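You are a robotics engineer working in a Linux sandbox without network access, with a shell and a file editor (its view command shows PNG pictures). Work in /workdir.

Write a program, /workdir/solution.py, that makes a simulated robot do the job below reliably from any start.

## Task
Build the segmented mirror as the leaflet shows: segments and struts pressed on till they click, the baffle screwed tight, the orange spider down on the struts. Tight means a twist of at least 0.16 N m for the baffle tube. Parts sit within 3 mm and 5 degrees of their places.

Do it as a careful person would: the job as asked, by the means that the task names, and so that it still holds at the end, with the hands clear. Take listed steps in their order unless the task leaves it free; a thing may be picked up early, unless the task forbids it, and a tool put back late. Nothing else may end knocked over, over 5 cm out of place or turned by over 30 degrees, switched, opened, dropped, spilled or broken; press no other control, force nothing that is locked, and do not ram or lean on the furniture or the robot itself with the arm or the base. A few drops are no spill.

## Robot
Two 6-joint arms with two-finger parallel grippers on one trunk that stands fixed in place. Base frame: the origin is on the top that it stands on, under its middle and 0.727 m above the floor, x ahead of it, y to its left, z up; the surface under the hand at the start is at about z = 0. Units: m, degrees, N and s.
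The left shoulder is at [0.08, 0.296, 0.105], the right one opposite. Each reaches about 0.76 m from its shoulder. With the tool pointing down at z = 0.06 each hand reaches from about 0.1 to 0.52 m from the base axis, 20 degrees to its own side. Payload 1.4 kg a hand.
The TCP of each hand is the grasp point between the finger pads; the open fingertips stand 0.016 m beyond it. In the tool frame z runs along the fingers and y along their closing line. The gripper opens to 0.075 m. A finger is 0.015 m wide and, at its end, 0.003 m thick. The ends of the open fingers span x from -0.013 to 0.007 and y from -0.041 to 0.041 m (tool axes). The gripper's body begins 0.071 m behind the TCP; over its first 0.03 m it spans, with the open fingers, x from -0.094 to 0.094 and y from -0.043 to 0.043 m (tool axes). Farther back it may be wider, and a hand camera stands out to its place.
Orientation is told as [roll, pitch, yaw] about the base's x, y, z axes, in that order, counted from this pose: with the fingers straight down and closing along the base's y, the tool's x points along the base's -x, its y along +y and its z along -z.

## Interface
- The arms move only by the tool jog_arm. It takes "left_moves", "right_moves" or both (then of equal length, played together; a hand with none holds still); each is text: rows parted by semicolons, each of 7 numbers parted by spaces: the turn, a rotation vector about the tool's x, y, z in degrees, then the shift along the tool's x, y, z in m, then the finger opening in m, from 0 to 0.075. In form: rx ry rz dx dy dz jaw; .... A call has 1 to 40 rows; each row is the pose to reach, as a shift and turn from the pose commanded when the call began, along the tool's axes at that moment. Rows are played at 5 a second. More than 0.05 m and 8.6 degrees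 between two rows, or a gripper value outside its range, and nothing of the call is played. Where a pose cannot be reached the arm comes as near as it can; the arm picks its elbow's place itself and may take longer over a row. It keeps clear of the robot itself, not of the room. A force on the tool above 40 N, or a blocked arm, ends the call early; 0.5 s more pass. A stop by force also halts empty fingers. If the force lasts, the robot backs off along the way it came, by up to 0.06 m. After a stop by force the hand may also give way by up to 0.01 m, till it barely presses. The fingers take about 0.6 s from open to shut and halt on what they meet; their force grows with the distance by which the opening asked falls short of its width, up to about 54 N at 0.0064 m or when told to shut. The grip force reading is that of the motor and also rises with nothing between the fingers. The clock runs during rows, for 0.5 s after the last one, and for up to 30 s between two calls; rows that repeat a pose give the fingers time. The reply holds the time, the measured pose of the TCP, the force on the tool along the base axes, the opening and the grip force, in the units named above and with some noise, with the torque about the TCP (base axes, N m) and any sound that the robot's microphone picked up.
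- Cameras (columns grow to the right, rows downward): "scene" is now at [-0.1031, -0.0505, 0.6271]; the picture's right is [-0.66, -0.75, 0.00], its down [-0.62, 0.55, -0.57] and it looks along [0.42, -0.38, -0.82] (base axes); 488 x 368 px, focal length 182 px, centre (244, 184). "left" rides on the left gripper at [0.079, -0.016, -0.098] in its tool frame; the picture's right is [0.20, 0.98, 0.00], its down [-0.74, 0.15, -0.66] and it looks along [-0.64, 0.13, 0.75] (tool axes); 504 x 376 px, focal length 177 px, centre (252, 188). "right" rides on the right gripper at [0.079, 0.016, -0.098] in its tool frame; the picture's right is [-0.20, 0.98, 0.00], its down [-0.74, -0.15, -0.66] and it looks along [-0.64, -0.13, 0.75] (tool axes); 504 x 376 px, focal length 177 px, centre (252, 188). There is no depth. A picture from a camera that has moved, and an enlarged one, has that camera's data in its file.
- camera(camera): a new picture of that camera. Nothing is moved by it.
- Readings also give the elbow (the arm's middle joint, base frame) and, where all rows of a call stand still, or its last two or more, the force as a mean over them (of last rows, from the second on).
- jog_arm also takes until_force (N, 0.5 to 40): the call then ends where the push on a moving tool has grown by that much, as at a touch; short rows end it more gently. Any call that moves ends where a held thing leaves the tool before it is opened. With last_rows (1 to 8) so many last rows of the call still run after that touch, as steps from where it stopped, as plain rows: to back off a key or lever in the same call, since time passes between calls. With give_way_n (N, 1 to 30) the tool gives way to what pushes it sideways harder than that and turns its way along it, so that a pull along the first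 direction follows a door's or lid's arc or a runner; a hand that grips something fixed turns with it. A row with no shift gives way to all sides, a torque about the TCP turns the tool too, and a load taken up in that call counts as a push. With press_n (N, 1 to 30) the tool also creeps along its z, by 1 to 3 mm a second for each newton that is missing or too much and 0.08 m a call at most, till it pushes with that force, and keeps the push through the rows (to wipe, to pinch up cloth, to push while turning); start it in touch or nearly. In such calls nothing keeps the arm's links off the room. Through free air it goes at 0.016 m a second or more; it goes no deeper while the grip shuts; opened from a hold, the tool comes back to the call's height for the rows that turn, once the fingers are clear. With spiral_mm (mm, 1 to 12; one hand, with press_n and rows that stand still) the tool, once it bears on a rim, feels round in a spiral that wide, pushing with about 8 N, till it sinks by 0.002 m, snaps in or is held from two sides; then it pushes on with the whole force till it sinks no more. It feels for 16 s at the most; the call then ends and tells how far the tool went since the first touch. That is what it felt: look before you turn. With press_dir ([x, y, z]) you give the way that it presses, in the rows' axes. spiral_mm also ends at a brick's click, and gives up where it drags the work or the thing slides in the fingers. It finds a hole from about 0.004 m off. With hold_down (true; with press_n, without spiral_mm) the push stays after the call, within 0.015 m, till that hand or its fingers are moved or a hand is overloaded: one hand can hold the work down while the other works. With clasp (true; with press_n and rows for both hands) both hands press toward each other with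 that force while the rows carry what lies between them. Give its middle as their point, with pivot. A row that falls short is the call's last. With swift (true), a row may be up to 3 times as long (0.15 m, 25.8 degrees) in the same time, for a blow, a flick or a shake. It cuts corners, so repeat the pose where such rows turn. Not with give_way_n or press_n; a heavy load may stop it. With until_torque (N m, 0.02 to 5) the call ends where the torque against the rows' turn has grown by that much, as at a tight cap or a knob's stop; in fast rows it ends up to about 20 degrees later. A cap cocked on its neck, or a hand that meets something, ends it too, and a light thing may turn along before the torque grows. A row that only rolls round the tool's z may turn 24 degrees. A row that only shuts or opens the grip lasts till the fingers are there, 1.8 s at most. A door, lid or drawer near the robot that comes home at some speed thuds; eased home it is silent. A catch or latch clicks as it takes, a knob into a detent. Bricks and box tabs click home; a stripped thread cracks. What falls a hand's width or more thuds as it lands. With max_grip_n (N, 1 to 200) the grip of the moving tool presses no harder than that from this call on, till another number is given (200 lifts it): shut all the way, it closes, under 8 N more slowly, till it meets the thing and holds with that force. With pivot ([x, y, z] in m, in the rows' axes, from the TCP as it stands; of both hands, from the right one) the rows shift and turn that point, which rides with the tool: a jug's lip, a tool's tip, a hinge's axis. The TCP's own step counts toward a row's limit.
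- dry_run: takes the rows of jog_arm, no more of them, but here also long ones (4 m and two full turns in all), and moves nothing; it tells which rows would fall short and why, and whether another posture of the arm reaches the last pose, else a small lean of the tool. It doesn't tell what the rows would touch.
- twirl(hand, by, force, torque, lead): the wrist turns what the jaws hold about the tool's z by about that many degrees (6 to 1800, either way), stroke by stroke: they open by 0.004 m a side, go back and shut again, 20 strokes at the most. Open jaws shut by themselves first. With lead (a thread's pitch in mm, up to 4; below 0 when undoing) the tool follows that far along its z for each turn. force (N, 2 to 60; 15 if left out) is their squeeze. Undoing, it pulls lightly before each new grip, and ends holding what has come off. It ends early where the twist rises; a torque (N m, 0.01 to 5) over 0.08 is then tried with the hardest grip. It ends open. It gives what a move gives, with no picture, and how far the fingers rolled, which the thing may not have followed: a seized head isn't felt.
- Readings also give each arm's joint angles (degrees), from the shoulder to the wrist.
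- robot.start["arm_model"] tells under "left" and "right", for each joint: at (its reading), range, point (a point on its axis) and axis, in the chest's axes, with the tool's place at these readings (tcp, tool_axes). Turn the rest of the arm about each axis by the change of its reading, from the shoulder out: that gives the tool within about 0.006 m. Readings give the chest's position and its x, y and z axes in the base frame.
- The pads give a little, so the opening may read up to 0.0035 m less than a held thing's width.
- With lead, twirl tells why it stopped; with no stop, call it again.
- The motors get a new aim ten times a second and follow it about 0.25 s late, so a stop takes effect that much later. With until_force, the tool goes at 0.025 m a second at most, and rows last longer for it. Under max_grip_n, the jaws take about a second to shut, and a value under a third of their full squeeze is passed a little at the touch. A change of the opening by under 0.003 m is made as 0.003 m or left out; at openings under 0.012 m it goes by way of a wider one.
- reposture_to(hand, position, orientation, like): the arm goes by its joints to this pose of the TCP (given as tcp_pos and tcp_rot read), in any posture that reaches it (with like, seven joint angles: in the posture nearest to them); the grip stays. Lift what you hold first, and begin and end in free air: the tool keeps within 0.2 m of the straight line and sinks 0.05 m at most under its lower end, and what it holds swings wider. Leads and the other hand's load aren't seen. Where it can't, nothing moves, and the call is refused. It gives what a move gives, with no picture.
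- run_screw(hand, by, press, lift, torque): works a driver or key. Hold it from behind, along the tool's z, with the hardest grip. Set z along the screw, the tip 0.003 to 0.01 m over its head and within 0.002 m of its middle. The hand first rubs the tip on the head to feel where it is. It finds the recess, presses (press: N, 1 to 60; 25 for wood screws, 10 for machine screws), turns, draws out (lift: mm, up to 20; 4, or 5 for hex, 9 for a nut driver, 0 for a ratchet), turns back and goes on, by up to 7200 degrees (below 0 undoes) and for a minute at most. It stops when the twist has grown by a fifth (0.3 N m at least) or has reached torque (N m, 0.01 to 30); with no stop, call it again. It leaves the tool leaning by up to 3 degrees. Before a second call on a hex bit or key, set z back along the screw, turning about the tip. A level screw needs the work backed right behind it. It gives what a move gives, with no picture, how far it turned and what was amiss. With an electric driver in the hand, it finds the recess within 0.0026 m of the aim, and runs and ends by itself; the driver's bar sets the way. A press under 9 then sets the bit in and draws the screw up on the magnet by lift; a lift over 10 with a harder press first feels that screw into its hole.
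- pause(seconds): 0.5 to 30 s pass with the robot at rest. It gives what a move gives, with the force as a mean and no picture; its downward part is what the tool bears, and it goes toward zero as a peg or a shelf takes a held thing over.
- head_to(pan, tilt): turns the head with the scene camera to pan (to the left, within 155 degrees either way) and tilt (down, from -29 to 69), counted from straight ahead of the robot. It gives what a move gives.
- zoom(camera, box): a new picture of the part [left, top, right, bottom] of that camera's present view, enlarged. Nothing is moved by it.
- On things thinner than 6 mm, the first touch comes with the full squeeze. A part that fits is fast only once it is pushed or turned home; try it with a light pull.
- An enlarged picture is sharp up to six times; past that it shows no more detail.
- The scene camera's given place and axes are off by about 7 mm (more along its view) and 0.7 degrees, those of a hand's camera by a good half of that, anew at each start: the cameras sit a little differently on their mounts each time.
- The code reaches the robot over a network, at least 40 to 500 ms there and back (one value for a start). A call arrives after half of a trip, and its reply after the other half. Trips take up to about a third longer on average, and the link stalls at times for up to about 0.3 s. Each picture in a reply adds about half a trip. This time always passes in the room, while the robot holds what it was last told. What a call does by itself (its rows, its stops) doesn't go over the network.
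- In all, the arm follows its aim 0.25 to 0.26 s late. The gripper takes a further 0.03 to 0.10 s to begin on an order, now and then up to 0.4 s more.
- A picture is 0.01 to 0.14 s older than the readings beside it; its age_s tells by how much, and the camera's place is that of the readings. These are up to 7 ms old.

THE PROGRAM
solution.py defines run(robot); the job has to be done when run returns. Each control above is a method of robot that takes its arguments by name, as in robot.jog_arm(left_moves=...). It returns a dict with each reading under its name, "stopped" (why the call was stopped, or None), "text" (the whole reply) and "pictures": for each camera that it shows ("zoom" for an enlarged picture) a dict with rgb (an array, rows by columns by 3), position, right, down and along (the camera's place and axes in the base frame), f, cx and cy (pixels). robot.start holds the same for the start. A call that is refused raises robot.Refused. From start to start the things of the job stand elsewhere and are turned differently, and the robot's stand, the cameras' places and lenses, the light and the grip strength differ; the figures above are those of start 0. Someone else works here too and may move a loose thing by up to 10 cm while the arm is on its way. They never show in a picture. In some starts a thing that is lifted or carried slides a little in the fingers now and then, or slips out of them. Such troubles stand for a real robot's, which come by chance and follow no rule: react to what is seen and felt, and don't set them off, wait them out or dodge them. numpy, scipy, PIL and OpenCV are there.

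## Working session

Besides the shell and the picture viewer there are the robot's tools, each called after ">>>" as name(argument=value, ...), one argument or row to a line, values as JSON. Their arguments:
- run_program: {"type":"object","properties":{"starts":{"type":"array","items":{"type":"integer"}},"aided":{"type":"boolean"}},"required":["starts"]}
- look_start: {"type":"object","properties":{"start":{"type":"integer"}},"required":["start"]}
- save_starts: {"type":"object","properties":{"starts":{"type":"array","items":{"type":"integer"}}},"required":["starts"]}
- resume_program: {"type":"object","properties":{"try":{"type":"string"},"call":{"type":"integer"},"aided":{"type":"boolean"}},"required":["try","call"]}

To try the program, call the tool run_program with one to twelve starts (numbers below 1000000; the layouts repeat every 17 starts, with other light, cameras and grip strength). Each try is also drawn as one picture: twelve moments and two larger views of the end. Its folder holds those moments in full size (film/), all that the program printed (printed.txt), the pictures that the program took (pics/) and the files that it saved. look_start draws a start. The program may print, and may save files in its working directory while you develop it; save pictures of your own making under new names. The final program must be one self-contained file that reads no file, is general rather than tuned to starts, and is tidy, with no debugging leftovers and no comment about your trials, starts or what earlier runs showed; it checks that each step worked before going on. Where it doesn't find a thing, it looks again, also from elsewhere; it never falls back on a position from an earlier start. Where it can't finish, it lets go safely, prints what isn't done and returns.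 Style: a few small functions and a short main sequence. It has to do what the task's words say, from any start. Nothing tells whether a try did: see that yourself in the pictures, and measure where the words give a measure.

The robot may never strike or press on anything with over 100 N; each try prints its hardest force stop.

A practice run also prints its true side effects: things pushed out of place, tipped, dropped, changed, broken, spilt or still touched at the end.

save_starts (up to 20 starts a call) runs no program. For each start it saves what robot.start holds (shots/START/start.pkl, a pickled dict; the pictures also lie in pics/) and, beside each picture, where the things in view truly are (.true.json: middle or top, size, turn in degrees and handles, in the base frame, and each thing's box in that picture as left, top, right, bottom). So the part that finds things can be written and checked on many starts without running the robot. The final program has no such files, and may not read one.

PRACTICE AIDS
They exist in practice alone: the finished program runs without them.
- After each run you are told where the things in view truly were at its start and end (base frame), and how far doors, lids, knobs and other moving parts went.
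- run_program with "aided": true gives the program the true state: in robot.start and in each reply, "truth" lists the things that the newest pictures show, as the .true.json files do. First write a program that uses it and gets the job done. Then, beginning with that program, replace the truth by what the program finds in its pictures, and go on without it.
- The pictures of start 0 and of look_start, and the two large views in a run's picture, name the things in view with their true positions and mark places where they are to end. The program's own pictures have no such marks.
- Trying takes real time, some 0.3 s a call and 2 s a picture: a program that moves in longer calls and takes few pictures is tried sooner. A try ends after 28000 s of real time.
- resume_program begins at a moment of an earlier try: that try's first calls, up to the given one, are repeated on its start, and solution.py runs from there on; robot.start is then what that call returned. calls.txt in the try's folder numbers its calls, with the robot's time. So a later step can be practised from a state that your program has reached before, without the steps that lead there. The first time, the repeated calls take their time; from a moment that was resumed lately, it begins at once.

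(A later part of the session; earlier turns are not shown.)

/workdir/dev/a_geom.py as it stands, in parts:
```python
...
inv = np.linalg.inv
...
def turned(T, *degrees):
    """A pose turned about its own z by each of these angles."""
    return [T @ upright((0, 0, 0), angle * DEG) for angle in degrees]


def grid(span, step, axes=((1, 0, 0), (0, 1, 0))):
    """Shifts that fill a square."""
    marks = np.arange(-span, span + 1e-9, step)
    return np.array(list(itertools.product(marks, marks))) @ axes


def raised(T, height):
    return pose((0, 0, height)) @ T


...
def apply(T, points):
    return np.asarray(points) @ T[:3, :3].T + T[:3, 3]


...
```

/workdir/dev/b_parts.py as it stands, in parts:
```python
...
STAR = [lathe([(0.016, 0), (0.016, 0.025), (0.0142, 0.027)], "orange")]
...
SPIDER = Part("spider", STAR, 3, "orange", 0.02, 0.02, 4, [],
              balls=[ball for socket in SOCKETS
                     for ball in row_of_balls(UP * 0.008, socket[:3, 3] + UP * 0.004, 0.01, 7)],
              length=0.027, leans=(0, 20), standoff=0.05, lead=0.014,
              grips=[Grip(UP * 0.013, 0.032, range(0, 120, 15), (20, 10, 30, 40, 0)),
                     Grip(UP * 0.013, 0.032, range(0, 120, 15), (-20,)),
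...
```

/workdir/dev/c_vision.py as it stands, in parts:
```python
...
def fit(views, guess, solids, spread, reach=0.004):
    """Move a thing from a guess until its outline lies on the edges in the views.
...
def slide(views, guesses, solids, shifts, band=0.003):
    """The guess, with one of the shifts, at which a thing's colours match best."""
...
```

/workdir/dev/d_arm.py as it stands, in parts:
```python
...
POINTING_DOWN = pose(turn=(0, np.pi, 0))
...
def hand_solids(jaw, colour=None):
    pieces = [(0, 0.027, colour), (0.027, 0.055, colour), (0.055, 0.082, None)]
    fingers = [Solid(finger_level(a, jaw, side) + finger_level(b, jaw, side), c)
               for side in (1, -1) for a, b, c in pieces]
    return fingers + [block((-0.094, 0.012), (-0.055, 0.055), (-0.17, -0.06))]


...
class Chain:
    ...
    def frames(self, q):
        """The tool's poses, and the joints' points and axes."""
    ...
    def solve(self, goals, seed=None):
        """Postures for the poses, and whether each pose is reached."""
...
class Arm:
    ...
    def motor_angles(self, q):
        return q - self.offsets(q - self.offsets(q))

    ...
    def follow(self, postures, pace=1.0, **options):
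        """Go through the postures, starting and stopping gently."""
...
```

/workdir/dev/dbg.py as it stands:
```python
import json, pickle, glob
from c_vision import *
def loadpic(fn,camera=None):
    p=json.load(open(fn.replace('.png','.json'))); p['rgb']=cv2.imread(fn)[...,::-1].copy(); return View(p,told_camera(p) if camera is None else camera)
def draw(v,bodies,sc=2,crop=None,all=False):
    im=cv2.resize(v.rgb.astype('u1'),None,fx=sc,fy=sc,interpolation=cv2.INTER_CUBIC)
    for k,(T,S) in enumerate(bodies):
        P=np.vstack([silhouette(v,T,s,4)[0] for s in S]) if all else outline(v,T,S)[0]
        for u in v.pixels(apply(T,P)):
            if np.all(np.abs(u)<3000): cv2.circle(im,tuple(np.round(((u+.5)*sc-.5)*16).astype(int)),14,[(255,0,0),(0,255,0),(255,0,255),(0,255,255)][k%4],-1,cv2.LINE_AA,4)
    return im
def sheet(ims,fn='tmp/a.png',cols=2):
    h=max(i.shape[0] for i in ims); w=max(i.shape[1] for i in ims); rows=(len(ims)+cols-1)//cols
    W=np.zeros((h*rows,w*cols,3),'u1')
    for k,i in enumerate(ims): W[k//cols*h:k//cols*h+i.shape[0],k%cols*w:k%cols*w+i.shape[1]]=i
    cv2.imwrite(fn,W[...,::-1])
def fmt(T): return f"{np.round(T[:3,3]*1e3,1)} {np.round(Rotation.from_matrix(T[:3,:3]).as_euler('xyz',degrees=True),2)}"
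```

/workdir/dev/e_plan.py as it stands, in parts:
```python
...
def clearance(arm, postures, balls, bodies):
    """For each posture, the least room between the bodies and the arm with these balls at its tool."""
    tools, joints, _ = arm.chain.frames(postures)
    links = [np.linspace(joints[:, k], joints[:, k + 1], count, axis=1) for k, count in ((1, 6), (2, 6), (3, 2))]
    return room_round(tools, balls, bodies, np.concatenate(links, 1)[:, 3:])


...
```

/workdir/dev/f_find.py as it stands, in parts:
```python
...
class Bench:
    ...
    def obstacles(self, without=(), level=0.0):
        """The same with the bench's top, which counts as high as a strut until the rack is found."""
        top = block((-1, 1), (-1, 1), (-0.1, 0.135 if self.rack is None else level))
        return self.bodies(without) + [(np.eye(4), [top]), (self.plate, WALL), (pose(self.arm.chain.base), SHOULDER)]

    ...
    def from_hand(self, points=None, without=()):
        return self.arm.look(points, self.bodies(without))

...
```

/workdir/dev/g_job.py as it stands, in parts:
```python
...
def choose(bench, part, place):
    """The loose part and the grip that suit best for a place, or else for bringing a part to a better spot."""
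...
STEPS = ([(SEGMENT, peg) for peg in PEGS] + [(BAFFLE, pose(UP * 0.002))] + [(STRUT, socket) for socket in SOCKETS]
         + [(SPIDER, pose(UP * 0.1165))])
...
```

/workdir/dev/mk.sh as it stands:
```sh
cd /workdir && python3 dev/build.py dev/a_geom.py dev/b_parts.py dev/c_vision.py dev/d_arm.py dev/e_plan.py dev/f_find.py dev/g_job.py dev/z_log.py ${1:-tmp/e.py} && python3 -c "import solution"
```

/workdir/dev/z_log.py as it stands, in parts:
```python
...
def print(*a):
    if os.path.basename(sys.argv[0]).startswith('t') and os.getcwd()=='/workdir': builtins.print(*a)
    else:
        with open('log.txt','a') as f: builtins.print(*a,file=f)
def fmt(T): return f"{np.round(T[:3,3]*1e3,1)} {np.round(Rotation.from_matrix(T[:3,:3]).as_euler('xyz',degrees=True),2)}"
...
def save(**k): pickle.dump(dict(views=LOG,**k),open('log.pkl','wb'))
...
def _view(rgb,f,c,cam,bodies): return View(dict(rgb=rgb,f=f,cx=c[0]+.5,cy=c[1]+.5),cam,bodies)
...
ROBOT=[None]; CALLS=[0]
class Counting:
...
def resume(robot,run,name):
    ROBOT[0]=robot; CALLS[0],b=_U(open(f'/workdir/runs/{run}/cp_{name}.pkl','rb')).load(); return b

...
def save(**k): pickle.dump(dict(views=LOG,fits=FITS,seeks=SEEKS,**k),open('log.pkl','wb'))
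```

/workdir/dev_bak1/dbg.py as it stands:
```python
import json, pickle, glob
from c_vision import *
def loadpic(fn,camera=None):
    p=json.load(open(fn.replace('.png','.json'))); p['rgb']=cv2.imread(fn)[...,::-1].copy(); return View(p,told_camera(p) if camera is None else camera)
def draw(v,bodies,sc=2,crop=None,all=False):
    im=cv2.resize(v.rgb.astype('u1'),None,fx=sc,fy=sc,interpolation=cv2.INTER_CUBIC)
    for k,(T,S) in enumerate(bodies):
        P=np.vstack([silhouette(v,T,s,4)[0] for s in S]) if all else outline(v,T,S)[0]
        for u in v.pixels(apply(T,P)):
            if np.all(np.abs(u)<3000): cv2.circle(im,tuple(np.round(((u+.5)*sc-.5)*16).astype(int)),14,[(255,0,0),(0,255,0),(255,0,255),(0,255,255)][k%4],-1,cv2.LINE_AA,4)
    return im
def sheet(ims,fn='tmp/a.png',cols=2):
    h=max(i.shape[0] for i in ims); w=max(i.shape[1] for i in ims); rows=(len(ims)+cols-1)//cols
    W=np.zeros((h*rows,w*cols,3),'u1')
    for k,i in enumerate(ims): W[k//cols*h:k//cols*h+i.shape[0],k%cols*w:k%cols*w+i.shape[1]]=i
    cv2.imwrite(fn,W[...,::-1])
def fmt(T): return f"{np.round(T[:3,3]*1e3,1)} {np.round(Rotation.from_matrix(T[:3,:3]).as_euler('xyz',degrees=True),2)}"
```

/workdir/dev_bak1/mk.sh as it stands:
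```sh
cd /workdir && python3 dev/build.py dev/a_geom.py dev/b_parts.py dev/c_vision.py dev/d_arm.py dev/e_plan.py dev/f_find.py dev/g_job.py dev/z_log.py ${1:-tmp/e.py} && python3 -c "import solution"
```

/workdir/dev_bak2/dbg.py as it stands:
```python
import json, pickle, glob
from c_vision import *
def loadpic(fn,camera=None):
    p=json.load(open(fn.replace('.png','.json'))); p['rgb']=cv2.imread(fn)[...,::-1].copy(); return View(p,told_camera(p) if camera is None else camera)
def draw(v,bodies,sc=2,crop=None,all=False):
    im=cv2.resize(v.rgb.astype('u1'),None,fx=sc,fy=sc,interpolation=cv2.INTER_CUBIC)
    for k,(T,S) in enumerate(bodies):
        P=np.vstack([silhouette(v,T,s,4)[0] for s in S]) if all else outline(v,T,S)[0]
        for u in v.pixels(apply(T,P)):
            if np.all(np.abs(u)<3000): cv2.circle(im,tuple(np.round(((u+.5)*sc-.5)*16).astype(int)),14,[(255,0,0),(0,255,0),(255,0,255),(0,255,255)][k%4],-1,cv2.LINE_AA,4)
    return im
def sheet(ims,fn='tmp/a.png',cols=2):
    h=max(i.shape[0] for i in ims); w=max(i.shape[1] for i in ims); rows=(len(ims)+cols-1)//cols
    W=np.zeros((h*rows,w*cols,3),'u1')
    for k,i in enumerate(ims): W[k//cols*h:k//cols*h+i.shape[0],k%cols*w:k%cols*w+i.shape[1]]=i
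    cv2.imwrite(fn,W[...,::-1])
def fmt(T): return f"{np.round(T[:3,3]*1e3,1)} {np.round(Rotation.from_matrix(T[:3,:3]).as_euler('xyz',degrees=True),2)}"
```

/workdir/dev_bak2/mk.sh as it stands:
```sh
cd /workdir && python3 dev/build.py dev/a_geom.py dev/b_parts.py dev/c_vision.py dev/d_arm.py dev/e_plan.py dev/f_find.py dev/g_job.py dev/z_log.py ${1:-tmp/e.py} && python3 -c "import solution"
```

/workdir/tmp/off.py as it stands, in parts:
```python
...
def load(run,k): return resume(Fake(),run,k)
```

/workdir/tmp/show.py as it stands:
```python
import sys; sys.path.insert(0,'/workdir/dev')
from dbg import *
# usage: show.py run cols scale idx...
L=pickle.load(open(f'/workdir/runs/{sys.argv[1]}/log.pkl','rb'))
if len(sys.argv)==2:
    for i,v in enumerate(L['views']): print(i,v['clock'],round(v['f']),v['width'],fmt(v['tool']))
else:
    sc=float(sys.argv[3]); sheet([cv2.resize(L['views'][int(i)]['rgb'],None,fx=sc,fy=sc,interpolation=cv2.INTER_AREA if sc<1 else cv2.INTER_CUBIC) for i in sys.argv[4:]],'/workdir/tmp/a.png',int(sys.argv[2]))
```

```bash
cd /workdir && cat dev/g_job.py dev/h_run.py
```

```text
from f_find import *  #dev


# ---------------------------------------------------------------- choosing a grip

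def holds(part, grip, tilt):
    """The tool's poses in a part's axes: a row of headings for each turn of the part that looks alike."""
    tip = grip.tip + UP * np.copysign(0.006 * np.sin(tilt * DEG), np.cos(tilt * DEG))
    row = [backed(grasp_pose(tip, heading * DEG, tilt * DEG), -grip.depth) for heading in grip.headings]
    return alike(np.eye(4), part)[:, None] @ row


def alike(T, part):
    return np.array(turned(T, *np.arange(0, 360, 360 / part.turns)))


def merit(bench, part, grip, tools, without=()):
    """How well each tool pose suits for taking or leaving a part; minus infinity where it does not."""
    arm, shape, tools = bench.arm, tools.shape[:-2], tools.reshape(-1, 4, 4)
    stages = [backed(tools, share * part.standoff) for share in (0, 0.2, 0.5, 1)] + [raised(tools, part.lead + 0.025)]
    q, ok = arm.reaches(stages)
    q, ok = q.reshape(len(stages), -1, 6), ok.reshape(len(stages), -1).all(0)
    ok &= np.ptp(q, axis=0).max(1) < 60 * DEG
    room = np.full(len(tools), -np.inf)
    if ok.any():
        balls = np.vstack([hand_balls(grip.width + spare, arm.mount[:3, 3]) for spare in (-0.002, 0.014)])
        rooms = clearance(arm, q[:, ok].reshape(-1, 6), balls, bench.obstacles(without, -0.006))
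        room[ok] = rooms.reshape(len(stages), -1).min(0)
    score = 100 * np.minimum(room, 0.008) - 0.2 * q[0, :, 5] ** 2 - 2 * np.maximum(q[0, :, 2] - 142 * DEG, 0)
    for tool in bench.tried:
        miss = inv(tool) @ tools
        score -= 2 * (norm(miss[:, :3, 3], axis=1) < 0.02) * (norm(turn_of(miss), axis=1) < 18 * DEG)
    return np.where(room > (-0.002 if without else 0.001), score, -np.inf).reshape(shape)


def choose(bench, part, place):
    """The loose part and the grip that suit best for a place, or else for bringing a part to a better spot."""
    options, things = [], [thing for thing in bench.loose if thing.kind is part]
    things = [thing for thing in things if apart(thing.pose, bench.plate) < 0.1] or things
    for rank, (grip, tilt) in enumerate((grip, tilt) for grip in part.grips for tilt in grip.tilts):
        tools, there = holds(part, grip, tilt), -2.5 if abs(tilt) < STEEPEST else -6
        if grip is part.grips[0]:
            there = np.maximum(merit(bench, part, grip, place @ tools).max(0), there)
        for thing in things:
            scores = merit(bench, part, grip, thing.pose @ tools, [thing.pose]) + there
            options.append((scores.max() - 0.15 * rank, thing, grip, tools.reshape(-1, 4, 4)[scores.argmax()]))
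        score, *choice = max(options, key=lambda option: option[0])
        if rank >= 2 and score > 0.5:
            break
    if score == -np.inf:
        raise Trouble(f"no {part.name} can be gripped")
    print("  choose", part.name, fmt(choice[0].pose), "tilt", round(hold_tilt(inv(choice[2]))), "score", round(score, 2))  #dbg
    return choice


def hold_tilt(in_hand):
    """By how many degrees the hand leans on a part that sits thus in it."""
    return np.arctan2(-in_hand[0, 2], -in_hand[2, 2]) / DEG


def good_places(bench, places):
    """Those places that suit the part as it sits in the fingers, the best first and each in its best turn."""
    part = bench.held.kind
    options = np.array([alike(place, part) for place in places]).reshape(-1, part.turns, 4, 4)
    scores = merit(bench, part, bench.grip, options @ inv(bench.held.pose)) if len(options) else []
    ranking = sorted(zip(scores, options), key=lambda pair: -pair[0].max())
    return [turns[score.argmax()] for score, turns in ranking if score.max() > -3.1]


def easy_to_take(bench, part, place):
    """Whether a part that rests here can be gripped so that it can then be set upright."""
    grips = part.grips[:1] if tilt_of(place) < DEG else part.grips
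    return any(merit(bench, part, grip, place @ holds(part, grip, tilt)).max() > -1
               for grip in grips for tilt in grip.tilts if abs(tilt) < STEEPEST)


# ---------------------------------------------------------------- taking a part

def locate(bench, thing):
    """Put a loose thing's pose right from a close look; look round for it if it is gone."""
    part, known = thing.kind, thing.pose.copy()
    racked = [other for other in bench.loose if other.kind is STRUT and not other.views
              and any(apart(other.pose, bench.rack @ cup) < 0.005 for cup in CUPS)]
    group = [(thing.pose, part.solids)]
    if thing in racked:
        group = [(other.pose, STICK) for other in racked] + [(bench.rack, RACK)]
    solids = [solid for T, pieces in group for solid in placed(inv(known) @ T, pieces)]
    view = bench.from_hand(box_round(known, part.solids, 0.03), [T for T, _ in group])
    if tilt_of(known) > 5 * DEG:
        seen = fit_fallen([view], fit_fallen([view, *thing.views], known, part).pose, part, 0.2)
    else:
        seen = pinpoint(view, known, part, 0.004, solids)
        if thing not in racked:
            seen.pose = upright(seen.pose[:3, 3], yaw_of(seen.pose))
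    print("    locate", fmt(inv(known) @ seen.pose), round(seen.share, 2), seen.count, round(likeness(view, seen.pose, solids), 2))  #dbg
    if seen.share + likeness(view, seen.pose, solids) < (0.8 if thing.views else 1.1):
        bench.loose.remove(thing)
        bench.seek(part, known)
        raise Trouble(f"the {part.name} was not where it had been")
    for T, _ in group:
        T[:] = seen.pose @ inv(known) @ T
    if thing.views and wrong_way_round(view, thing.pose, part):
        thing.pose = squared(thing.pose @ end_for_end(part.length))
        raise Trouble(f"the {part.name} lies the other way round")


def gripping(bench):
    return abs(bench.arm.width + 0.001 - bench.grip.width) < 0.004


def check_grip(bench):
    if not gripping(bench):
        raise Trouble(f"the {bench.held.kind.name} is not in the fingers")


PADS = pose((0, 0, 0.008))


def fit_held(view, tool, held):
    """Put right how a part sits in the fingers: much as before, slid down, or also turned between the pads."""
    pads, solids = tool @ PADS, placed(inv(PADS) @ held.pose, held.kind.solids)
    aside, sinks = np.cross(pads[:3, 1], UP), -UP * np.arange(-0.004, 0.025, 0.001)[:, None]
    pitched = [pads @ pose(turn=(0, pitch * DEG, 0)) for pitch in range(-33, 34, 3)]
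    sunk = slide([view], [pads], solids, sinks, 0.001)
    swung = slide([view], pitched, solids, np.vstack([sinks[::2] + aside * x for x in (-0.002, 0, 0.002)]), 0.0015)
    options = []
    for guess, reach, pitch, odds in ((pads, 0.001, 0.002, 1), (pads, 0.003, 0.002, 1),
                                      (sunk.pose, 0.003, 0.002, 0.9), (swung.pose, 0.004, 0.1, 0.8)):
        found = fit([view], guess, solids, (0.001, 0.0005, 0.001, 0.01, pitch, 0.01), reach)
        options.append((odds * strength(found) / (1 + (aside @ (found.pose - pads)[:3, 3] / 0.008) ** 2), found))
    best = max(options, key=lambda option: option[0])[1]
    k = [o[1] is best for o in options].index(True); print("    held", k, fmt(inv(pads) @ best.pose), f"{best.share:.2f} {best.count}", [round(o[0]) for o in options], "SLID" * int(norm((best.pose - pads)[:3, 3]) > 0.003 or k == 3))  #dbg
    held.pose = inv(tool) @ best.pose @ inv(PADS) @ held.pose


def pick(bench, part, place):
    """Take a part of this kind and lift it."""
    arm = bench.arm
    thing, bench.grip, hold = choose(bench, part, place)
    bench.tried.append(thing.pose @ hold)
    arm.jaw = bench.grip.width + 0.014
    bench.go(backed(thing.pose @ hold, part.standoff))
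    for distance in (part.standoff / 2, 0):
        locate(bench, thing)
        if not arm.shift(backed(thing.pose @ hold, distance)):
            raise Trouble(f"the hand was stopped on its way to the {part.name}")
        arm.settle(backed(thing.pose @ hold, distance), within=0.001)
    arm.grip(0)
    bench.loose.remove(thing)
    bench.held = Thing(part, inv(arm.tool) @ thing.pose)
    check_grip(bench)
    bench.tried.pop()
    arm.shift(raised(arm.tool, part.lead + 0.025))
    check_grip(bench)
    fit_held(bench.from_hand(box_round(arm.tool @ bench.held.pose, part.solids, 0.015)), arm.tool, bench.held)


# ---------------------------------------------------------------- setting a part down

def carry(bench, goal):
    """Bring the held part to a pose by a clear way."""
    balls = np.array(bench.held.kind.balls)
    balls[:, :3] = apply(bench.held.pose, balls[:, :3])
    bench.go(goal @ inv(bench.held.pose), [balls])


def lower(bench, place, depth=0.004, give=0.005):
    """Take the held part straight down to a depth below its place, or till it is held up; tell its height."""
    arm = bench.arm
    offset = lambda: (arm.tool @ bench.held.pose)[:3, 3] - place[:3, 3]
    slack = arm.read[2, 3] - arm.aim[2, 3]
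    for _ in range(100):
        borne = arm.read[2, 3] - arm.aim[2, 3] - slack > give or norm(arm.force) > 25
        if borne or offset()[2] < -depth or not arm.send([pose(np.r_[-0.6 * offset()[:2], -0.002]) @ arm.aim]):
            break
        print("      lower", np.round(offset() * 1e3, 1), "lag", round((arm.read[2, 3] - arm.aim[2, 3] - slack) * 1e3, 1), arm.force)  #dbg
    check_grip(bench)
    return offset()[2]


def let_go(bench):
    """Ease the push, open the fingers and draw the hand back."""
    arm, part = bench.arm, bench.held.kind
    arm.send([arm.read] * 2)
    arm.grip(bench.grip.width + 0.01)
    bench.held = None
    arm.shift(backed(arm.tool, part.standoff))


def free_spot(bench):
    """A pose on the bench for the held part from which it is easy to grip: upright, or else on its side."""
    arm, part = bench.arm, bench.held.kind
    ground = Solid([point * (1, 1, 0) + UP * z for point in (*bench.stands, arm.chain.base) for z in (-1, 1)])
    spots = [upright(arm.chain.base + polar(radius, angle), angle)
             for radius in np.arange(0.22, 0.43, 0.04) for angle in np.radians(range(-140, 141, 8))]
    spots = sorted((T for T in spots if ground.gap(T[:3, 3]) < 0 and bench.free_for(T, 0.05)),
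                   key=lambda T: apart(T, arm.tool))
    for lean, spins in ((0, range(0, 360 // part.turns, 20)), (90, range(0, 360, 15))):
        attitudes = [resting(upright((0, 0, 0), spin * DEG) @ pose(turn=(0, lean * DEG, 0)), part) for spin in spins]
        for first in range(0, len(spots), 4):
            places = np.array([T @ attitude for T in spots[first:first + 4] for attitude in attitudes])
            places = places[room_round(places, np.array(part.balls), bench.bodies()) > 0.03]
            for place in good_places(bench, places):
                if easy_to_take(bench, part, place):
                    return place
    raise Trouble(f"there is no spot to put the {part.name} down")


def put_down(bench):
    """Set the held part on a free spot of the bench, to take it anew."""
    arm, held = bench.arm, bench.held
    place = free_spot(bench)
    print("  put_down", fmt(place))  #dbg
    carry(bench, raised(place, held.kind.lead + 0.025))
    check_grip(bench)
    view = bench.from_hand(box_round(arm.tool @ held.pose, held.kind.solids, 0.015))
    fit_held(view, arm.tool, held)
    goal = raised(place, 0.01) @ inv(held.pose)
    arm.shift(goal)
    arm.settle(goal, held.pose[:3, 3], 0.001)
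    lower(bench, place, 0.012, 0.004)
    T = arm.tool @ held.pose
    let_go(bench)
    if tilt_of(place) < DEG:
        bench.loose.append(Thing(held.kind, upright(T[:3, 3], yaw_of(T))))
    else:
        bench.seek(held.kind, T)


# ---------------------------------------------------------------- putting a part on

def sight_backplate(bench, view, part_pose, part):
    """The backplate's pose in a view that also shows a part."""
    view = copy.copy(view)
    view.bodies = [body for body in view.bodies if body[0] is not bench.plate] + [(part_pose, part.solids)]
    found = fit([view], bench.plate, bench.built, (0.003, 0.003, 0.001, 0.005, 0.005, 0.01), 0.004)
    print("      plate", fmt(inv(bench.plate) @ found.pose), round(found.share, 2), found.count)  #dbg
    return found.pose


def sight_place(bench, seat):
    """A seat's pose, from the same picture as the held part's."""
    arm, held = bench.arm, bench.held
    check_grip(bench)
    boxes = [box_round(T, held.kind.solids, 0.025) for T in (bench.plate @ seat, arm.tool @ held.pose)]
    view = bench.from_hand(np.vstack(boxes))
    fit_held(view, arm.tool, held)
    return sight_backplate(bench, view, arm.tool @ held.pose, held.kind) @ seat


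def feel_for_seat(bench, place):
    """Feel round with a part that bears on the rim of its seat; tell where that leaves the seat."""
    arm = bench.arm
    arm.send([arm.read])
    arm.send([arm.aim] * 3, press_n=8, spiral_mm=4, press_dir=[float(c) for c in -arm.aim[2, :3]])
    print("      spiral", fmt(inv(place) @ arm.tool @ bench.held.pose), arm.reply["text"].split("\n")[-3:])  #dbg
    return pose(((arm.tool @ bench.held.pose)[:3, 3] - place[:3, 3]) * (1, 1, 0)) @ place


def press(bench):
    """Push the held part down till it clicks."""
    arm = bench.arm
    for _ in range(14):
        if any("snap" in sound or "click" in sound for sound in arm.heard):
            return
        if norm(arm.force) > 33 or not arm.send([raised(arm.aim, -0.0015)]):
            break
        print("      press", arm.force, arm.heard)  #dbg
    if not any("snap" in sound or "click" in sound for sound in arm.heard):
        raise Trouble(f"the {bench.held.kind.name} did not click")


def sweep(bench, place):
    """The postures that turn the baffle clockwise as far as the arm can, from about where the hand is."""
    arm, tip = bench.arm, apply(place, BAFFLE.grips[0].tip)
    headings = bearing(tip - arm.chain.base) + np.radians(np.arange(110, -111, -10))
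    tools = np.array([grasp_pose(tip, heading) for heading in headings])
    postures, ok = arm.reaches(tools)
    ok &= clearance(arm, postures, hand_balls(0.05, arm.mount[:3, 3]), bench.obstacles()) > 0.005
    if not ok.any():
        raise Trouble("the hand has no room to turn the baffle")
    stretches = ndimage.label(ok)[0]
    nearest = (norm(turn_of(inv(arm.tool) @ tools), axis=1) + 10 * ~ok).argmin()
    return postures[stretches == stretches[nearest]]


def stroke(bench, postures, **options):
    """Grip the baffle anew at the first posture and turn it through them; tell how far it went."""
    arm = bench.arm
    arm.send([arm.read])
    arm.grip(bench.grip.width + 0.013)
    arm.follow(postures[abs(postures - arm.q).max(1).argmin()::-1])
    arm.grip(0, force=30)
    check_grip(bench)
    arm.follow(postures, **options)
    return abs(arm.q - postures[0])[5]


def resists(arm):
    """Whether what the fingers hold stands a firm twist."""
    arm.send([arm.aim @ pose(turn=(0, 0, 5 * DEG))] * 3)
    print("      proof", arm.reply[arm.side + "_ft_torque"])  #dbg
    return arm.twist > 0.33


def screw(bench, place):
    """Turn the baffle down its thread until it is tight; undo it if it jams at the start."""
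    arm, postures, turns = bench.arm, sweep(bench, place), 0
    for _ in range(40):
        turns += stroke(bench, postures, until_torque=0.4) / (2 * np.pi)
        print("      stroke", round(turns * 360), arm.reply["stopped"], arm.reply[arm.side + "_ft_torque"], arm.force, fmt(inv(place) @ arm.tool))  #dbg
        if (arm.reply["stopped"] or arm.twist > 0.25) and resists(arm) or turns > 5:
            break
    if turns < 1.5:
        for _ in range(2 + int(2 * np.pi * turns / max(np.ptp(postures[:, 5]), 0.5))):
            stroke(bench, postures[::-1])
        raise Trouble("the baffle jammed on its thread")
    if arm.twist < 0.33:
        raise Trouble("the baffle does not get tight")


def check_seated(bench, part, seat):
    """See from a picture that a part sits on its seat; if not, it counts as loose again."""
    place = bench.plate @ seat
    view = bench.from_hand(box_round(place, part.solids, 0.04))
    seen = max((fit_fallen([view], raised(place, rise), part, 0.5) for rise in (0, 0.006, 0.012)), key=strength)
    miss = inv(sight_backplate(bench, view, seen.pose, part) @ seat) @ seen.pose
    print("    seated", part.name, fmt(miss), round(seen.share, 2), seen.count)  #dbg
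    if seen.share < 0.4:
        bench.seek(part, place)
    elif norm(miss[:3, 3]) > 0.004 or tilt_of(miss) > 2.5 * DEG:
        bench.loose.append(Thing(part, seen.pose, (view,)))
    else:
        return
    raise Trouble(f"the {part.name} is not down on its seat")


def put_on(bench, seat):
    """Set the held part on its seat, given in the backplate's axes, and make it fast."""
    arm, held, part = bench.arm, bench.held, bench.held.kind
    carry(bench, raised(bench.plate @ seat, part.lead + 0.025))
    bench.tried.append(bench.plate @ seat @ inv(held.pose))
    for height in (part.lead + 0.012, part.lead + 0.004):
        goal = raised(sight_place(bench, seat), height) @ inv(held.pose)
        if not arm.shift(goal):
            raise Trouble(f"the {part.name} was stopped on its way")
        arm.settle(goal, held.pose[:3, 3], 0.0007)
    place = sight_place(bench, seat)
    place = pose(OFFSET) @ place  #dbg
    arm.heard.clear()
    if lower(bench, place) > part.lead / 2:
        place = feel_for_seat(bench, place)
        if lower(bench, place) > part.lead / 2:
            raise Trouble(f"the {part.name} does not find its seat")
    if part is BAFFLE:
        screw(bench, place)
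    elif part is not SPIDER:
        press(bench)
    let_go(bench)
    if part is SPIDER:
        check_seated(bench, part, seat)


def recover(bench):
    """After a mishap, come clear, and look for a part that has left the fingers."""
    arm, held = bench.arm, bench.held
    arm.send([arm.read])
    if held and gripping(bench):
        arm.shift(raised(arm.tool, held.kind.lead + 0.015))
    elif held:
        lost, bench.held = arm.tool @ held.pose, None
        print("      LOST at", fmt(lost), arm.width)  #dbg
        arm.grip(bench.grip.width + 0.014)
        arm.shift(backed(arm.tool, 0.04))
        bench.seek(held.kind, lost)
    elif arm.tool[2, 3] < 0.12:
        arm.shift(backed(arm.tool, 0.03))


def mount(bench, part, seat):
    """Fetch a part and put it on, trying again after each mishap."""
    bench.tried.clear()
    tilts = part.grips[0].tilts
    for _ in range(12):
        if not bench.held and bench.missing(part, 1) > 0:
            bench.survey({part: 1})
        if not bench.held and bench.missing(part, 1) > 0:
            raise Trouble(f"no {part.name} is to be found")
        try:
            if not bench.held:
                pick(bench, part, bench.plate @ seat)
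            fit_to_go = bench.grip is part.grips[0] and min(tilts) - 10 < hold_tilt(bench.held.pose) < max(tilts) + 6
            for place in good_places(bench, [bench.plate @ seat]) if fit_to_go else []:
                put_on(bench, inv(bench.plate) @ place)
                bench.built += placed(inv(bench.plate) @ place, part.solids)
                return
            put_down(bench)
        except Trouble as trouble:
            print(f"{trouble}; trying again")
            recover(bench)
    raise Trouble(f"the {part.name} could not be put on")


def stand_clear(bench):
    """Set down whatever is still held, and draw the hand back from the mirror."""
    arm = bench.arm
    if bench.held:
        try:
            put_down(bench)
        except Trouble:
            if bench.held:
                lower(bench, upright((arm.tool @ bench.held.pose)[:3, 3] * (1, 1, 0)), 0.02)
                let_go(bench)
    for swing in (0, 30, -30, 60, -60):
        if bench.step_back(swing):
            return


STEPS = ([(SEGMENT, peg) for peg in PEGS] + [(BAFFLE, pose(UP * 0.002))] + [(STRUT, socket) for socket in SOCKETS]
         + [(SPIDER, pose(UP * 0.1165))])
OFFSET = (0, 0, 0)  #dbg
def run(robot):
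    bench, steps = Bench(robot), list(STEPS)
    try:
        bench.find_backplate()
        bench.calibrate()
        bench.survey({FULL_RACK: 1, SEGMENT: 6, BAFFLE: 1, SPIDER: 1})
        if bench.rack is None:
            raise Trouble("the strut rack was not found")
        while steps:
            mount(bench, *steps[0])
            steps.pop(0)
        print("The mirror is built.")
    except (Trouble, robot.Refused) as trouble:
        print(f"Stopped: {trouble}. Not done:", ", ".join(part.name for part, _ in steps))
    if bench.arm:
        try:
            stand_clear(bench)
        except (Trouble, robot.Refused) as trouble:
            print(f"The hand is not clear: {trouble}.")
```

```bash
cd /workdir && cat dev/z_log.py tmp/sub.py tmp/brief.sh tmp/off.py; cat dev/build.py; ls runs
```

```text
import pickle, sys, time
LOG=[]; LIVE=[]
import builtins, os
def print(*a):
    if os.path.basename(sys.argv[0]).startswith('t') and os.getcwd()=='/workdir': builtins.print(*a)
    else:
        with open('log.txt','a') as f: builtins.print(*a,file=f)
def fmt(T): return f"{np.round(T[:3,3]*1e3,1)} {np.round(Rotation.from_matrix(T[:3,:3]).as_euler('xyz',degrees=True),2)}"
np.set_printoptions(suppress=True,linewidth=200)
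_note=Arm.note
def note(self,reply):
    r=_note(self,reply)
    extra=[l for l in r['text'].split('\n') if not l.startswith(('left_','right_','chest','head','clock')) and 'joints allow' not in l]
    extra=[l for l in extra if not l.startswith('stops so far')]
    if VERB or extra: print('   .',r['clock'],'tool',fmt(self.tool@POINTING_DOWN),'F',self.force,'w',self.width,r[self.side+'_finger_force'],extra)
    return r
Arm.note=note; VERB=True
_look=Arm.look
def look(self,*a,**k):
    v=_look(self,*a,**k); LOG.append(dict(rgb=v.rgb.astype('u1'),f=v.f,centre=v.centre,camera=v.camera,tool=self.tool,read_q=self.read_q,width=self.width,clock=self.reply['clock'],pic=None)); v.index=len(LOG)-1; return v
Arm.look=look
def save(**k): pickle.dump(dict(views=LOG,**k),open('log.pkl','wb'))
def truth(robot,name):
    return [t for t in robot.camera(camera='scene')['truth'] if name in t['name']]
def restore(robot,run,start,side='right'):
    L=pickle.load(open(f'/workdir/runs/{run}/log.pkl','rb')); S=pickle.load(open(f'/workdir/shots/{start}/start.pkl','rb'))
    class R: pass
    r=R(); r.start=S; a=Arm(r,side); a.robot=robot; a.error=L['error']; a.mount=L['mount']; a.note(robot.pause(seconds=0.5)); a.aim=a.read; a.jaw=OPEN if a.reply[side+'_finger_force']<5 else 0
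    return a,L['plate']

def truth_check(b):
    T=b.robot.camera(camera='scene').get('truth',[]); S=inv(b.skew)
    for t in b.loose:
        c=apply(S,t.pose[:3,3]); d=[(norm(np.array(u['centre'][:2])-c[:2]),u['name']) for u in T]
        print('  known',t.kind.name,fmt(t.pose),[(round(x*1e3),n) for x,n in sorted(d)[:1]])
    for u in T:
        if u['name']=='leaflet': print('  leaflet true',u['centre'],u['yaw'],'found',fmt(S@b.fixed[-1][0]))

import types, io
def _view(rgb,f,c,cam,bodies): return View(dict(rgb=rgb,f=f,cx=c[0]+.5,cy=c[1]+.5),cam,bodies)
class _P(pickle.Pickler):
    def persistent_id(self,o):
        if o is _view: return ('kind','_view')
        if o is ROBOT[0]: return ('robot',)
        if isinstance(o,Kind): return ('kind',[k for k,v in globals().items() if v is o][0])
        if isinstance(o,type) and globals().get(o.__name__) is o and o.__module__==__name__: return ('kind',o.__name__)
    def reducer_override(self,o):
        if isinstance(o,View): return (_view,(o.rgb.astype('u1'),o.f,o.centre,o.camera,o.bodies))
        if type(o).__module__==__name__ and not isinstance(o,(type,Kind)): return (object.__new__,(type(o),),o.__dict__)
        return NotImplemented
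class _U(pickle.Unpickler):
    def persistent_load(self,p): return ROBOT[0] if p[0]=='robot' else globals()[p[1]]
ROBOT=[None]; CALLS=[0]
class Counting:
    def __init__(self,r): self._r=r; self.start=r.start; self.Refused=r.Refused
    def __getattr__(self,n):
        f=getattr(self._r,n)
        def g(**k):
            CALLS[0]+=1
            if CALLS[0]>1300 or time.process_time()>1500: raise SystemError('too many calls')
            return f(**k)
        return g
SEEKS=[]
def checkpoint(b,name,extra=None):
    b.extra=extra
    with open(f'cp_{name}.pkl','wb') as f: _P(f).dump((CALLS[0],b))
    b.extra=None
    print('== checkpoint',name,'call',CALLS[0],'clock',b.arm.reply['clock'])
def resume(robot,run,name):
    ROBOT[0]=robot; CALLS[0],b=_U(open(f'/workdir/runs/{run}/cp_{name}.pkl','rb')).load(); return b

FITS=[]; _fit=fit
def fit(views,guess,solids,spread,reach=0.004):
    r=_fit(views,guess,solids,spread,reach)
    idx=[v.index for v in views if hasattr(v,'index')]
    if idx: FITS.append(dict(views=idx,guess=guess,pose=r.pose,share=r.share,count=r.count,solids=[(s.corners,s.colour) for s in solids] if len(solids)<12 else len(solids),spread=spread))
    return r
def save(**k): pickle.dump(dict(views=LOG,fits=FITS,seeks=SEEKS,**k),open('log.pkl','wb'))
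def sub(p,*pairs):
    p='/workdir/dev/'+p; s=open(p).read()
    for a,b in pairs:
        assert s.count(a)>=1,(p,a)
        s=s.replace(a,b)
    open(p,'w').write(s)
def between(p,a,b,new):
    p='/workdir/dev/'+p; s=open(p).read(); i=s.index(a); j=s.index(b,i+1) if b else len(s)
    open(p,'w').write(s[:i]+new+s[j:])
# usage: brief.sh runprefix : the notable lines of each log
for d in /workdir/runs/$1_start*; do echo "=== $(basename $d) last: $(grep checkpoint $d/log.txt | tail -1)"; grep -E "trying again|FAILED|SLID|LOST|spiral|stopped|reach" $d/log.txt | grep -v "torque grew" | cut -c1-${2:-200} | uniq | head -${3:-10}; head -c 1500 $d/printed.txt | tail -12; done
import sys; sys.path.insert(0,'/workdir')
import solution; from solution import *
solution.VERB=False
class Fake: pass
def load(run,k): return resume(Fake(),run,k)
import sys, re, os
out=[]; drop=('#dev',) if os.environ.get('FINAL') is None else ('#dev','#dbg')
for f in sys.argv[1:]:
    out.append(''.join(l for l in open(f) if not l.rstrip().endswith(drop)).strip('\n'))
open('/workdir/solution.py','w').write('\n\n\n'.join(out)+'\n')
002_start1
003_start1
004_start1
005_start1
006_start1
007_start1
008_start1
009_start1
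010_start0
010_start1
010_start2
010_start3
010_start4
010_start5
010_start6
010_start7
010_start8
011_start10
011_start11
011_start12
011_start13
011_start14
011_start15
011_start16
011_start9
012_start1
012_start10
012_start13
012_start4
012_start5
013_start1
014_start1
015_start1
016_start1
017_start1
018_start1
019_start0
019_start13
019_start2
019_start3
019_start5
019_start6
020_start2
021_start10
021_start11
021_start12
021_start13
021_start14
021_start3
021_start4
021_start5
021_start6
021_start7
021_start8
021_start9
022_start2
022_start9
023_start0
023_start10
023_start11
023_start12
023_start13
023_start9
024_start14
024_start4
024_start5
024_start6
024_start7
024_start8
025_start1
025_start15
025_start16
025_start2
025_start3
026_start12
026_start14
026_start4
026_start5
026_start6
026_start7
027_start22
027_start24
027_start29
027_start33
027_start38
027_start5
028_start5
```

```bash
cd /workdir && cat runs/028_start5/log.txt | cut -c1-260 | tail -60; tail -30 runs/028_start5/calls.txt | cut -c1-400
```

```text
  choose spider [638.  365.2   0.2] [-0.68 -0.21 68.61] tilt 30 score 1.18
route [[ -7.  -6.  99.  57.  94.   8.]
 [ -6.   8.  73.  59.  90.  13.]
 [ -4.  49.  50.  52. 100.  17.]]
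   . 671.0 tool [605.2 353.8  71.5] [ -0.73 -30.35  24.33] F [-7.3  0.1 -1.6] w 0.0458 0.0 []
    locate [-4.5 -0.7  3.5] [ 0.68  0.21 -0.07] 0.85 216 0.99
   . 673.2 tool [616.2 354.7  53.5] [ -0.24 -29.75  24.12] F [-7.7 -0.7 -0.6] w 0.0458 0.1 []
   . 674.3 tool [621.2 353.3  54.1] [ -0.13 -30.24  23.93] F [-8.4  0.3 -1. ] w 0.0458 0.1 []
   . 675.4 tool [619.4 353.2  53. ] [ -0.11 -30.25  23.62] F [-9.4 -0.6 -1.8] w 0.0458 0.1 []
    locate [0.4 0.2 0.7] [-0.    0.    0.08] 0.87 204 0.99
   . 677.6 tool [629.9 360.   33.9] [ -0.02 -30.15  24.32] F [1.2 0.3 0.3] w 0.0458 0.1 []
   . 678.6 tool [629.8 358.2  32.2] [ -0.01 -30.15  24.02] F [ 0.2 -0.8  1.2] w 0.0458 0.0 []
   . 680.0 tool [630.3 358.3  32.3] [  0.   -30.06  23.81] F [4.8 0.1 2.7] w 0.0304 50.9 []
   . 681.9 tool [624.9 359.3  64.4] [  0.66 -28.34  23.89] F [8.5 0.2 0.2] w 0.0304 51.1 []
    held 1 [-0.5  0.2 -0.4] [ 0.19 -0.11 -0.03] 0.85 226 [192, 193, 172, 152] 
route [[ -4.  64.  23.  67. 100.  17.]
 [-10.  30.  42.  67.  90. -12.]
 [-15.  -9.  94.  73.  70. -41.]]
   . 687.0 tool [348.6 354.5 210.8] [  6.56 -32.05 -32.74] F [ 2.6  2.  -2.8] w 0.0304 50.7 []
clock: 687.0
left_tcp_pos: [0.3341, 0.3505, 0.2033]
left_tcp_rot: [2.5, -29.3, -29.0]
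left_contact_force: [2.6, 2.0, -2.8]
left_ft_torque: [0.05, 0.0, -0.1]
left_gripper_width: 0.0304
left_finger_force: 50.7
left_joint angles: [-15.6, -10.7, 0.0, 97.6, 69.6, 71.7, -40.2]
left_elbow: [0.032, 0.292, 0.364]
right_tcp_pos: [0.2267, -0.2989, 0.1782]
right_tcp_rot: [-0.1, -15.0, 0.2]
right_contact_force: [-0.8, 0.7, -0.6]
right_ft_torque: [0.02, 0.0, -0.01]
right_gripper_width: 0.0749
right_finger_force: 0.0
right_joint angles: [0.6, -25.4, 0.0, 111.1, 79.2, 90.2, 0.3]
right_elbow: [-0.0331, -0.301, 0.344]
left joints allow a turn about the tool's z of: [80.0, -170.0]
chest position: [-0.0, -0.0, 0.1049]
chest axes: [[1.0, 0.0, 0.0], [0.0, 1.0, 0.0], [0.0, 0.0, 1.0]]
head pan, tilt: [19.8, 51.3]
[235.4 391.9 246.4] [107.99   1.41  70.58]
      plate [ 6.   0.1 -0.4] [ 0.03 -0.1  -0.15] 0.16 53
[229.6 386.9 246.3] [108.91   3.77  70.71]
      plate [-0.8  0.3 -0.1] [0.11 0.04 0.35] 0.13 45
[228.6 385.7 246.2] [108.98   4.3   70.77]
      plate [-3.6 -1.   2.6] [-0.26  0.24 -0.26] 0.81 288
436 652.8 s jog_arm
437 653.7 s jog_arm
438 654.5 s jog_arm
439 655.4 s jog_arm
440 656.2 s jog_arm
441 657.0 s jog_arm
442 657.9 s jog_arm
443 658.7 s jog_arm
444 659.6 s jog_arm
445 660.4 s jog_arm
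446 661.3 s jog_arm
447 662.1 s jog_arm
448 663.1 s jog_arm
449 664.6 s jog_arm
450 667.0 s jog_arm
451 671.0 s jog_arm
452 671.1 s zoom
453 673.2 s jog_arm
454 674.3 s jog_arm
455 675.4 s jog_arm
456 675.5 s camera
457 677.6 s jog_arm
458 678.6 s jog_arm
459 680.0 s jog_arm
460 681.9 s jog_arm
461 682.0 s camera
462 687.0 s jog_arm
463 687.1 s camera
464 687.5 s camera
465 687.8 s camera
```

```bash
cd /workdir && cat > tmp/t_route.py <<'E'
import sys; sys.path.insert(0,'/workdir/tmp')
from off import *
b=load('027_start5',10); arm=b.arm
L=pickle.load(open('runs/028_start5/log.pkl','rb'))
print(len(L['views']))
way=np.radians([[-4,64,23,67,100,17],[-10,30,42,67,90,-12],[-15,-9,94,73,70,-41]])
sp=[t for t in b.loose if t.kind is SPIDER][0]
v=L['views'][2]; 
f=[f for f in L['fits'] if f['views']==[2]]
T=f[1]['pose']; 
# held pose
tool=v['tool']
thing,grip,hold=choose(b,SPIDER,b.plate@STEPS[10][1])
b.loose.remove(thing)
held=inv(hold)
balls=np.array(SPIDER.balls); balls[:,:3]=apply(held,balls[:,:3])
line=np.vstack([np.linspace(a,c,12) for a,c in zip(way,way[1:])])
c=clearance(arm,line,balls,b.obstacles())
Ts=arm.chain.frames(line)[0]
for q,cc,T in zip(line,c,Ts): print(np.round(np.degrees(q)),round(cc*1e3),fmt(T@held))
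print(fmt(b.plate))
E
python3 tmp/t_route.py; python3 tmp/show.py 028_start5 3 1.0 2 3 4 5
```

```text
6
  choose spider [638.  365.2   0.2] [-0.68 -0.21 68.61] tilt 30 score 1.18
[ -4.  64.  23.  67. 100.  17.] 18 [629.2 358.8  31.1] [ 2.48  0.77 68.65]
[-5. 61. 25. 67. 99. 14.] 36 [625.9 363.2  51.1] [ 1.82  0.04 66.46]
[-5. 58. 26. 67. 98. 12.] 50 [621.9 367.4  70.8] [ 1.18 -0.81 64.28]
[-6. 55. 28. 67. 97.  9.] 50 [617.1 371.6  90.1] [ 0.59 -1.76 62.12]
[-6. 52. 30. 67. 96.  6.] 50 [611.5 375.6 109.2] [ 0.05 -2.82 59.97]
[-7. 49. 32. 67. 95.  4.] 50 [605.3 379.5 127.9] [-0.44 -3.98 57.84]
[-7. 45. 33. 67. 95.  1.] 50 [598.4 383.2 146.2] [-0.86 -5.24 55.73]
[-8. 42. 35. 67. 94. -1.] 50 [590.9 386.7 164.1] [-1.21 -6.59 53.63]
[-8. 39. 37. 67. 93. -4.] 50 [582.7 389.9 181.5] [-1.48 -8.04 51.55]
[-9. 36. 39. 67. 92. -7.] 50 [574.  392.9 198.5] [-1.66 -9.57 49.48]
[-9. 33. 40. 67. 91. -9.] 50 [564.7 395.7 215. ] [ -1.75 -11.17  47.42]
[-10.  30.  42.  67.  90. -12.] 50 [554.9 398.2 230.9] [ -1.74 -12.85  45.37]
[-10.  30.  42.  67.  90. -12.] 50 [554.9 398.2 230.9] [ -1.74 -12.85  45.37]
[-10.  26.  47.  68.  88. -15.] 49 [536.8 395.  230.3] [ -0.52 -11.62  42.38]
[-11.  23.  51.  68.  86. -17.] 45 [518.3 391.4 228.9] [  0.49 -10.35  39.45]
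[-11.  19.  56.  69.  85. -20.] 44 [499.4 387.3 226.9] [ 1.28 -9.04 36.57]
[-12.  16.  61.  69.  83. -23.] 47 [480.1 382.8 224.1] [ 1.87 -7.73 33.75]
[-12.  12.  66.  70.  81. -25.] 50 [460.5 377.9 220.6] [ 2.26 -6.43 30.98]
[-13.   9.  70.  70.  79. -28.] 50 [440.7 372.5 216.3] [ 2.45 -5.16 28.25]
[-13.   5.  75.  71.  77. -30.] 50 [420.8 366.7 211.3] [ 2.45 -3.94 25.56]
[-14.   2.  80.  71.  75. -33.] 46 [400.8 360.5 205.6] [ 2.26 -2.78 22.91]
[-14.  -2.  85.  72.  74. -36.] 37 [380.8 353.9 199.1] [ 1.9 -1.7 20.3]
[-15.  -5.  89.  72.  72. -38.] 26 [361.  346.9 191.8] [ 1.38 -0.71 17.72]
[-15.  -9.  94.  73.  70. -41.] 20 [341.3 339.5 183.8] [ 0.69  0.18 15.17]
[341.6 339.8  29. ] [  0.     0.   135.45]
```

View /workdir/tmp/a.png

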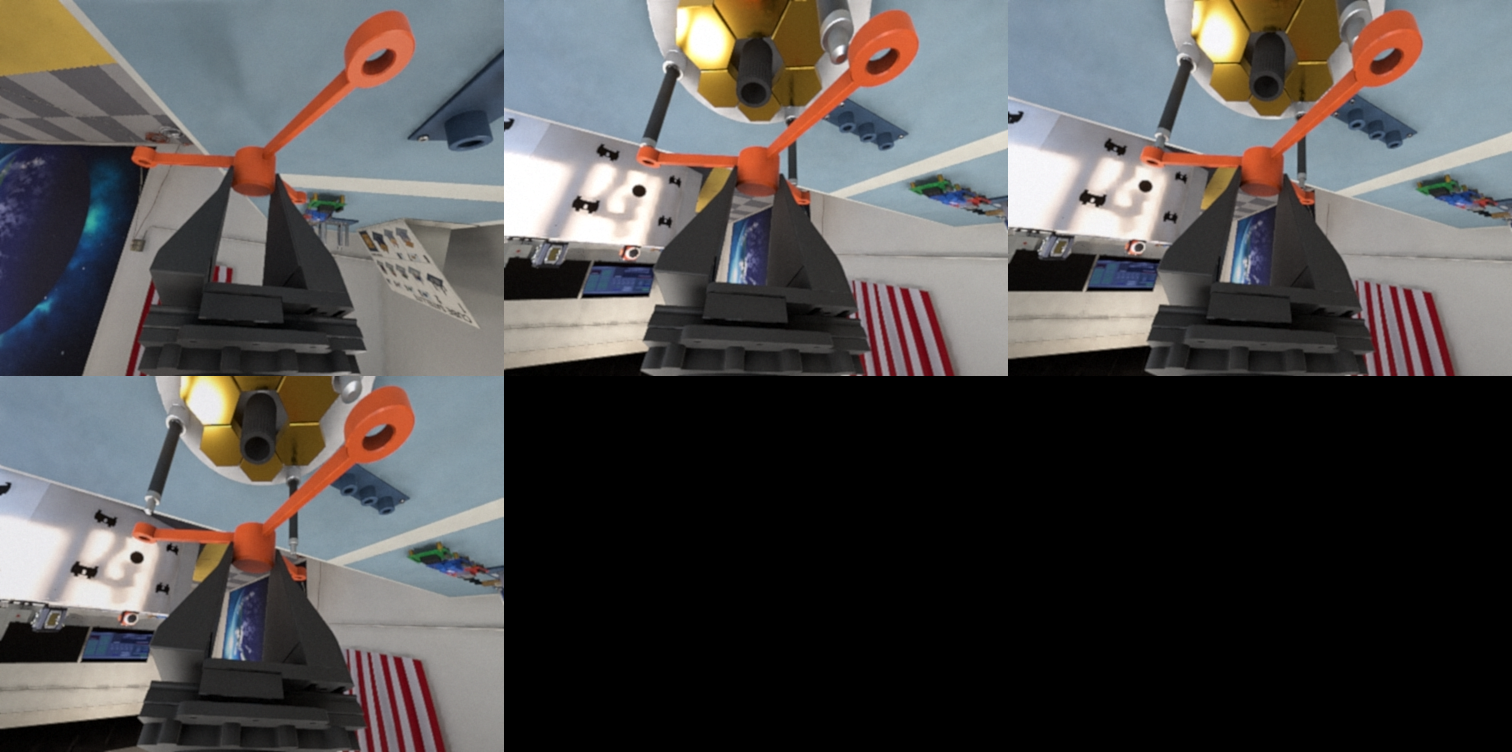

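```bash
cd /workdir && ls runs/028_start5/pics | tail; for f in $(ls runs/028_start5/pics/*.json | tail -4); do python3 -c "
import json,sys; d=json.load(open('$f')); print('$f',{k:v for k,v in d.items() if k not in ('right','down')})"; done; cat >> tmp/t_route.py <<'E'
print('goal',fmt(Ts[-1]@POINTING_DOWN))
for v in L['views'][3:]:
    V=solution._view(v['rgb'],v['f'],v['centre'],v['camera'],[(v['tool'],hand_solids(0.03)),(v['tool']@held,STAR)])
    print('tool',fmt(v['tool']@POINTING_DOWN),np.round(np.degrees(v['read_q']),1))
    best=None
    for dz in (-0.02,-0.01,0,0.01):
        r=slide([V],[raised(T,dz) for T in turned(b.plate,-6,-3,0,3,6)],b.built,grid(0.036,0.003))
        f=fit([V],fit([V],r.pose,b.built,[0.01]*3+[0.08]*3,0.008).pose,b.built,[0.01]*3+[0.05]*3,0.003)
        if best is None or f.share>best.share: best=f
    true_tool=b.plate@inv(best.pose)@v['tool']
    print('   true',fmt(true_tool@POINTING_DOWN),round(best.share,2),np.round(np.degrees(arm.motor_angles(arm.chain.solve(true_tool,way[-1])[0])),1))
E
python3 tmp/t_route.py | tail -7
```

```text
506_left.json
506_left.png
511_left.json
511_left.png
514_left.json
514_left.png
515_left.json
515_left.png
516_left.json
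516_left.png
runs/028_start5/pics/511_left.json {'position': [0.5178, 0.2929, 0.1139], 'along': [0.7491, 0.5219, -0.4081], 'f': 177.0, 'cx': 252.0, 'cy': 188.0, 'age_s': 0.056}
runs/028_start5/pics/514_left.json {'position': [0.2188, 0.3879, 0.251], 'along': [0.8846, -0.3052, -0.3527], 'f': 177.0, 'cx': 252.0, 'cy': 188.0, 'age_s': 0.028}
runs/028_start5/pics/515_left.json {'position': [0.2132, 0.3831, 0.2515], 'along': [0.8752, -0.3144, -0.3678], 'f': 177.0, 'cx': 252.0, 'cy': 188.0, 'age_s': 0.026}
runs/028_start5/pics/516_left.json {'position': [0.2122, 0.3819, 0.2515], 'along': [0.874, -0.3163, -0.3689], 'f': 177.0, 'cx': 252.0, 'cy': 188.0, 'age_s': 0.024}
goal [335.  342.9 211.7] [  0.42 -29.38 -30.03]
tool [343.8 353.8 209.2] [  5.59 -31.3  -32.19] [-15.7 -10.8  97.6  70.8  71.8 -40.2]
   true [332.2 353.3 185.7] [  2.43 -28.55 -30.31] 0.81 [[-16.2 -10.9 102.2  70.4  71.8 -40.4]]
tool [337.  347.7 207.2] [  2.67 -30.89 -30.59] [-15.7 -10.8  97.7  72.6  70.6 -39.5]
   true [329.8 348.2 194.3] [  1.08 -29.26 -29.49] 0.82 [[-16.1 -11.  100.3  72.4  70.7 -39.6]]
tool [335.9 346.3 207. ] [  2.04 -30.92 -30.22] [-15.7 -10.8  97.7  72.9  70.2 -39.2]
   true [333.7 348.1 204.5] [  1.79 -30.6  -29.85] 0.83 [[-16.2 -10.9  98.3  72.9  70.2 -39.5]]
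```

```bash
cd /workdir && cat > tmp/e_x.py <<'E'
def run(robot):
    global VERB; VERB=False
    robot=ROBOT[0]=Counting(robot); b=resume(robot,'027_start5',10); arm=b.arm
    try:
        end=np.radians([-15,-14,88,78,70,-41])
        arm.follow([np.radians([-10,-10,80,78,80,-20])],0.5)
        for far,pace in (([-8,45,23,72,100,17],1),([-8,45,23,72,100,17],0.5),([-10,30,42,67,90,-12],1),([-10,30,42,67,90,-12],0.5),([-10,10,62,72,90,-12],1),([-50,-14,88,78,70,-41],1),([-15,-50,110,78,70,-41],1)):
            arm.follow([np.radians(far)],0.7); robot.pause(seconds=1)
            t0=arm.reply['clock']; arm.follow([end],pace)
            print('case',far,pace,'took',round(arm.reply['clock']-t0,1),np.round(np.degrees(arm.read_q),1),'aim',np.round(np.degrees(arm.motor_angles(end)),1))
            for k in range(5): v=b.from_hand()
    finally: save(error=arm.error)
E
sh dev/mk.sh tmp/e_x.py
```

```text
(no output)
```

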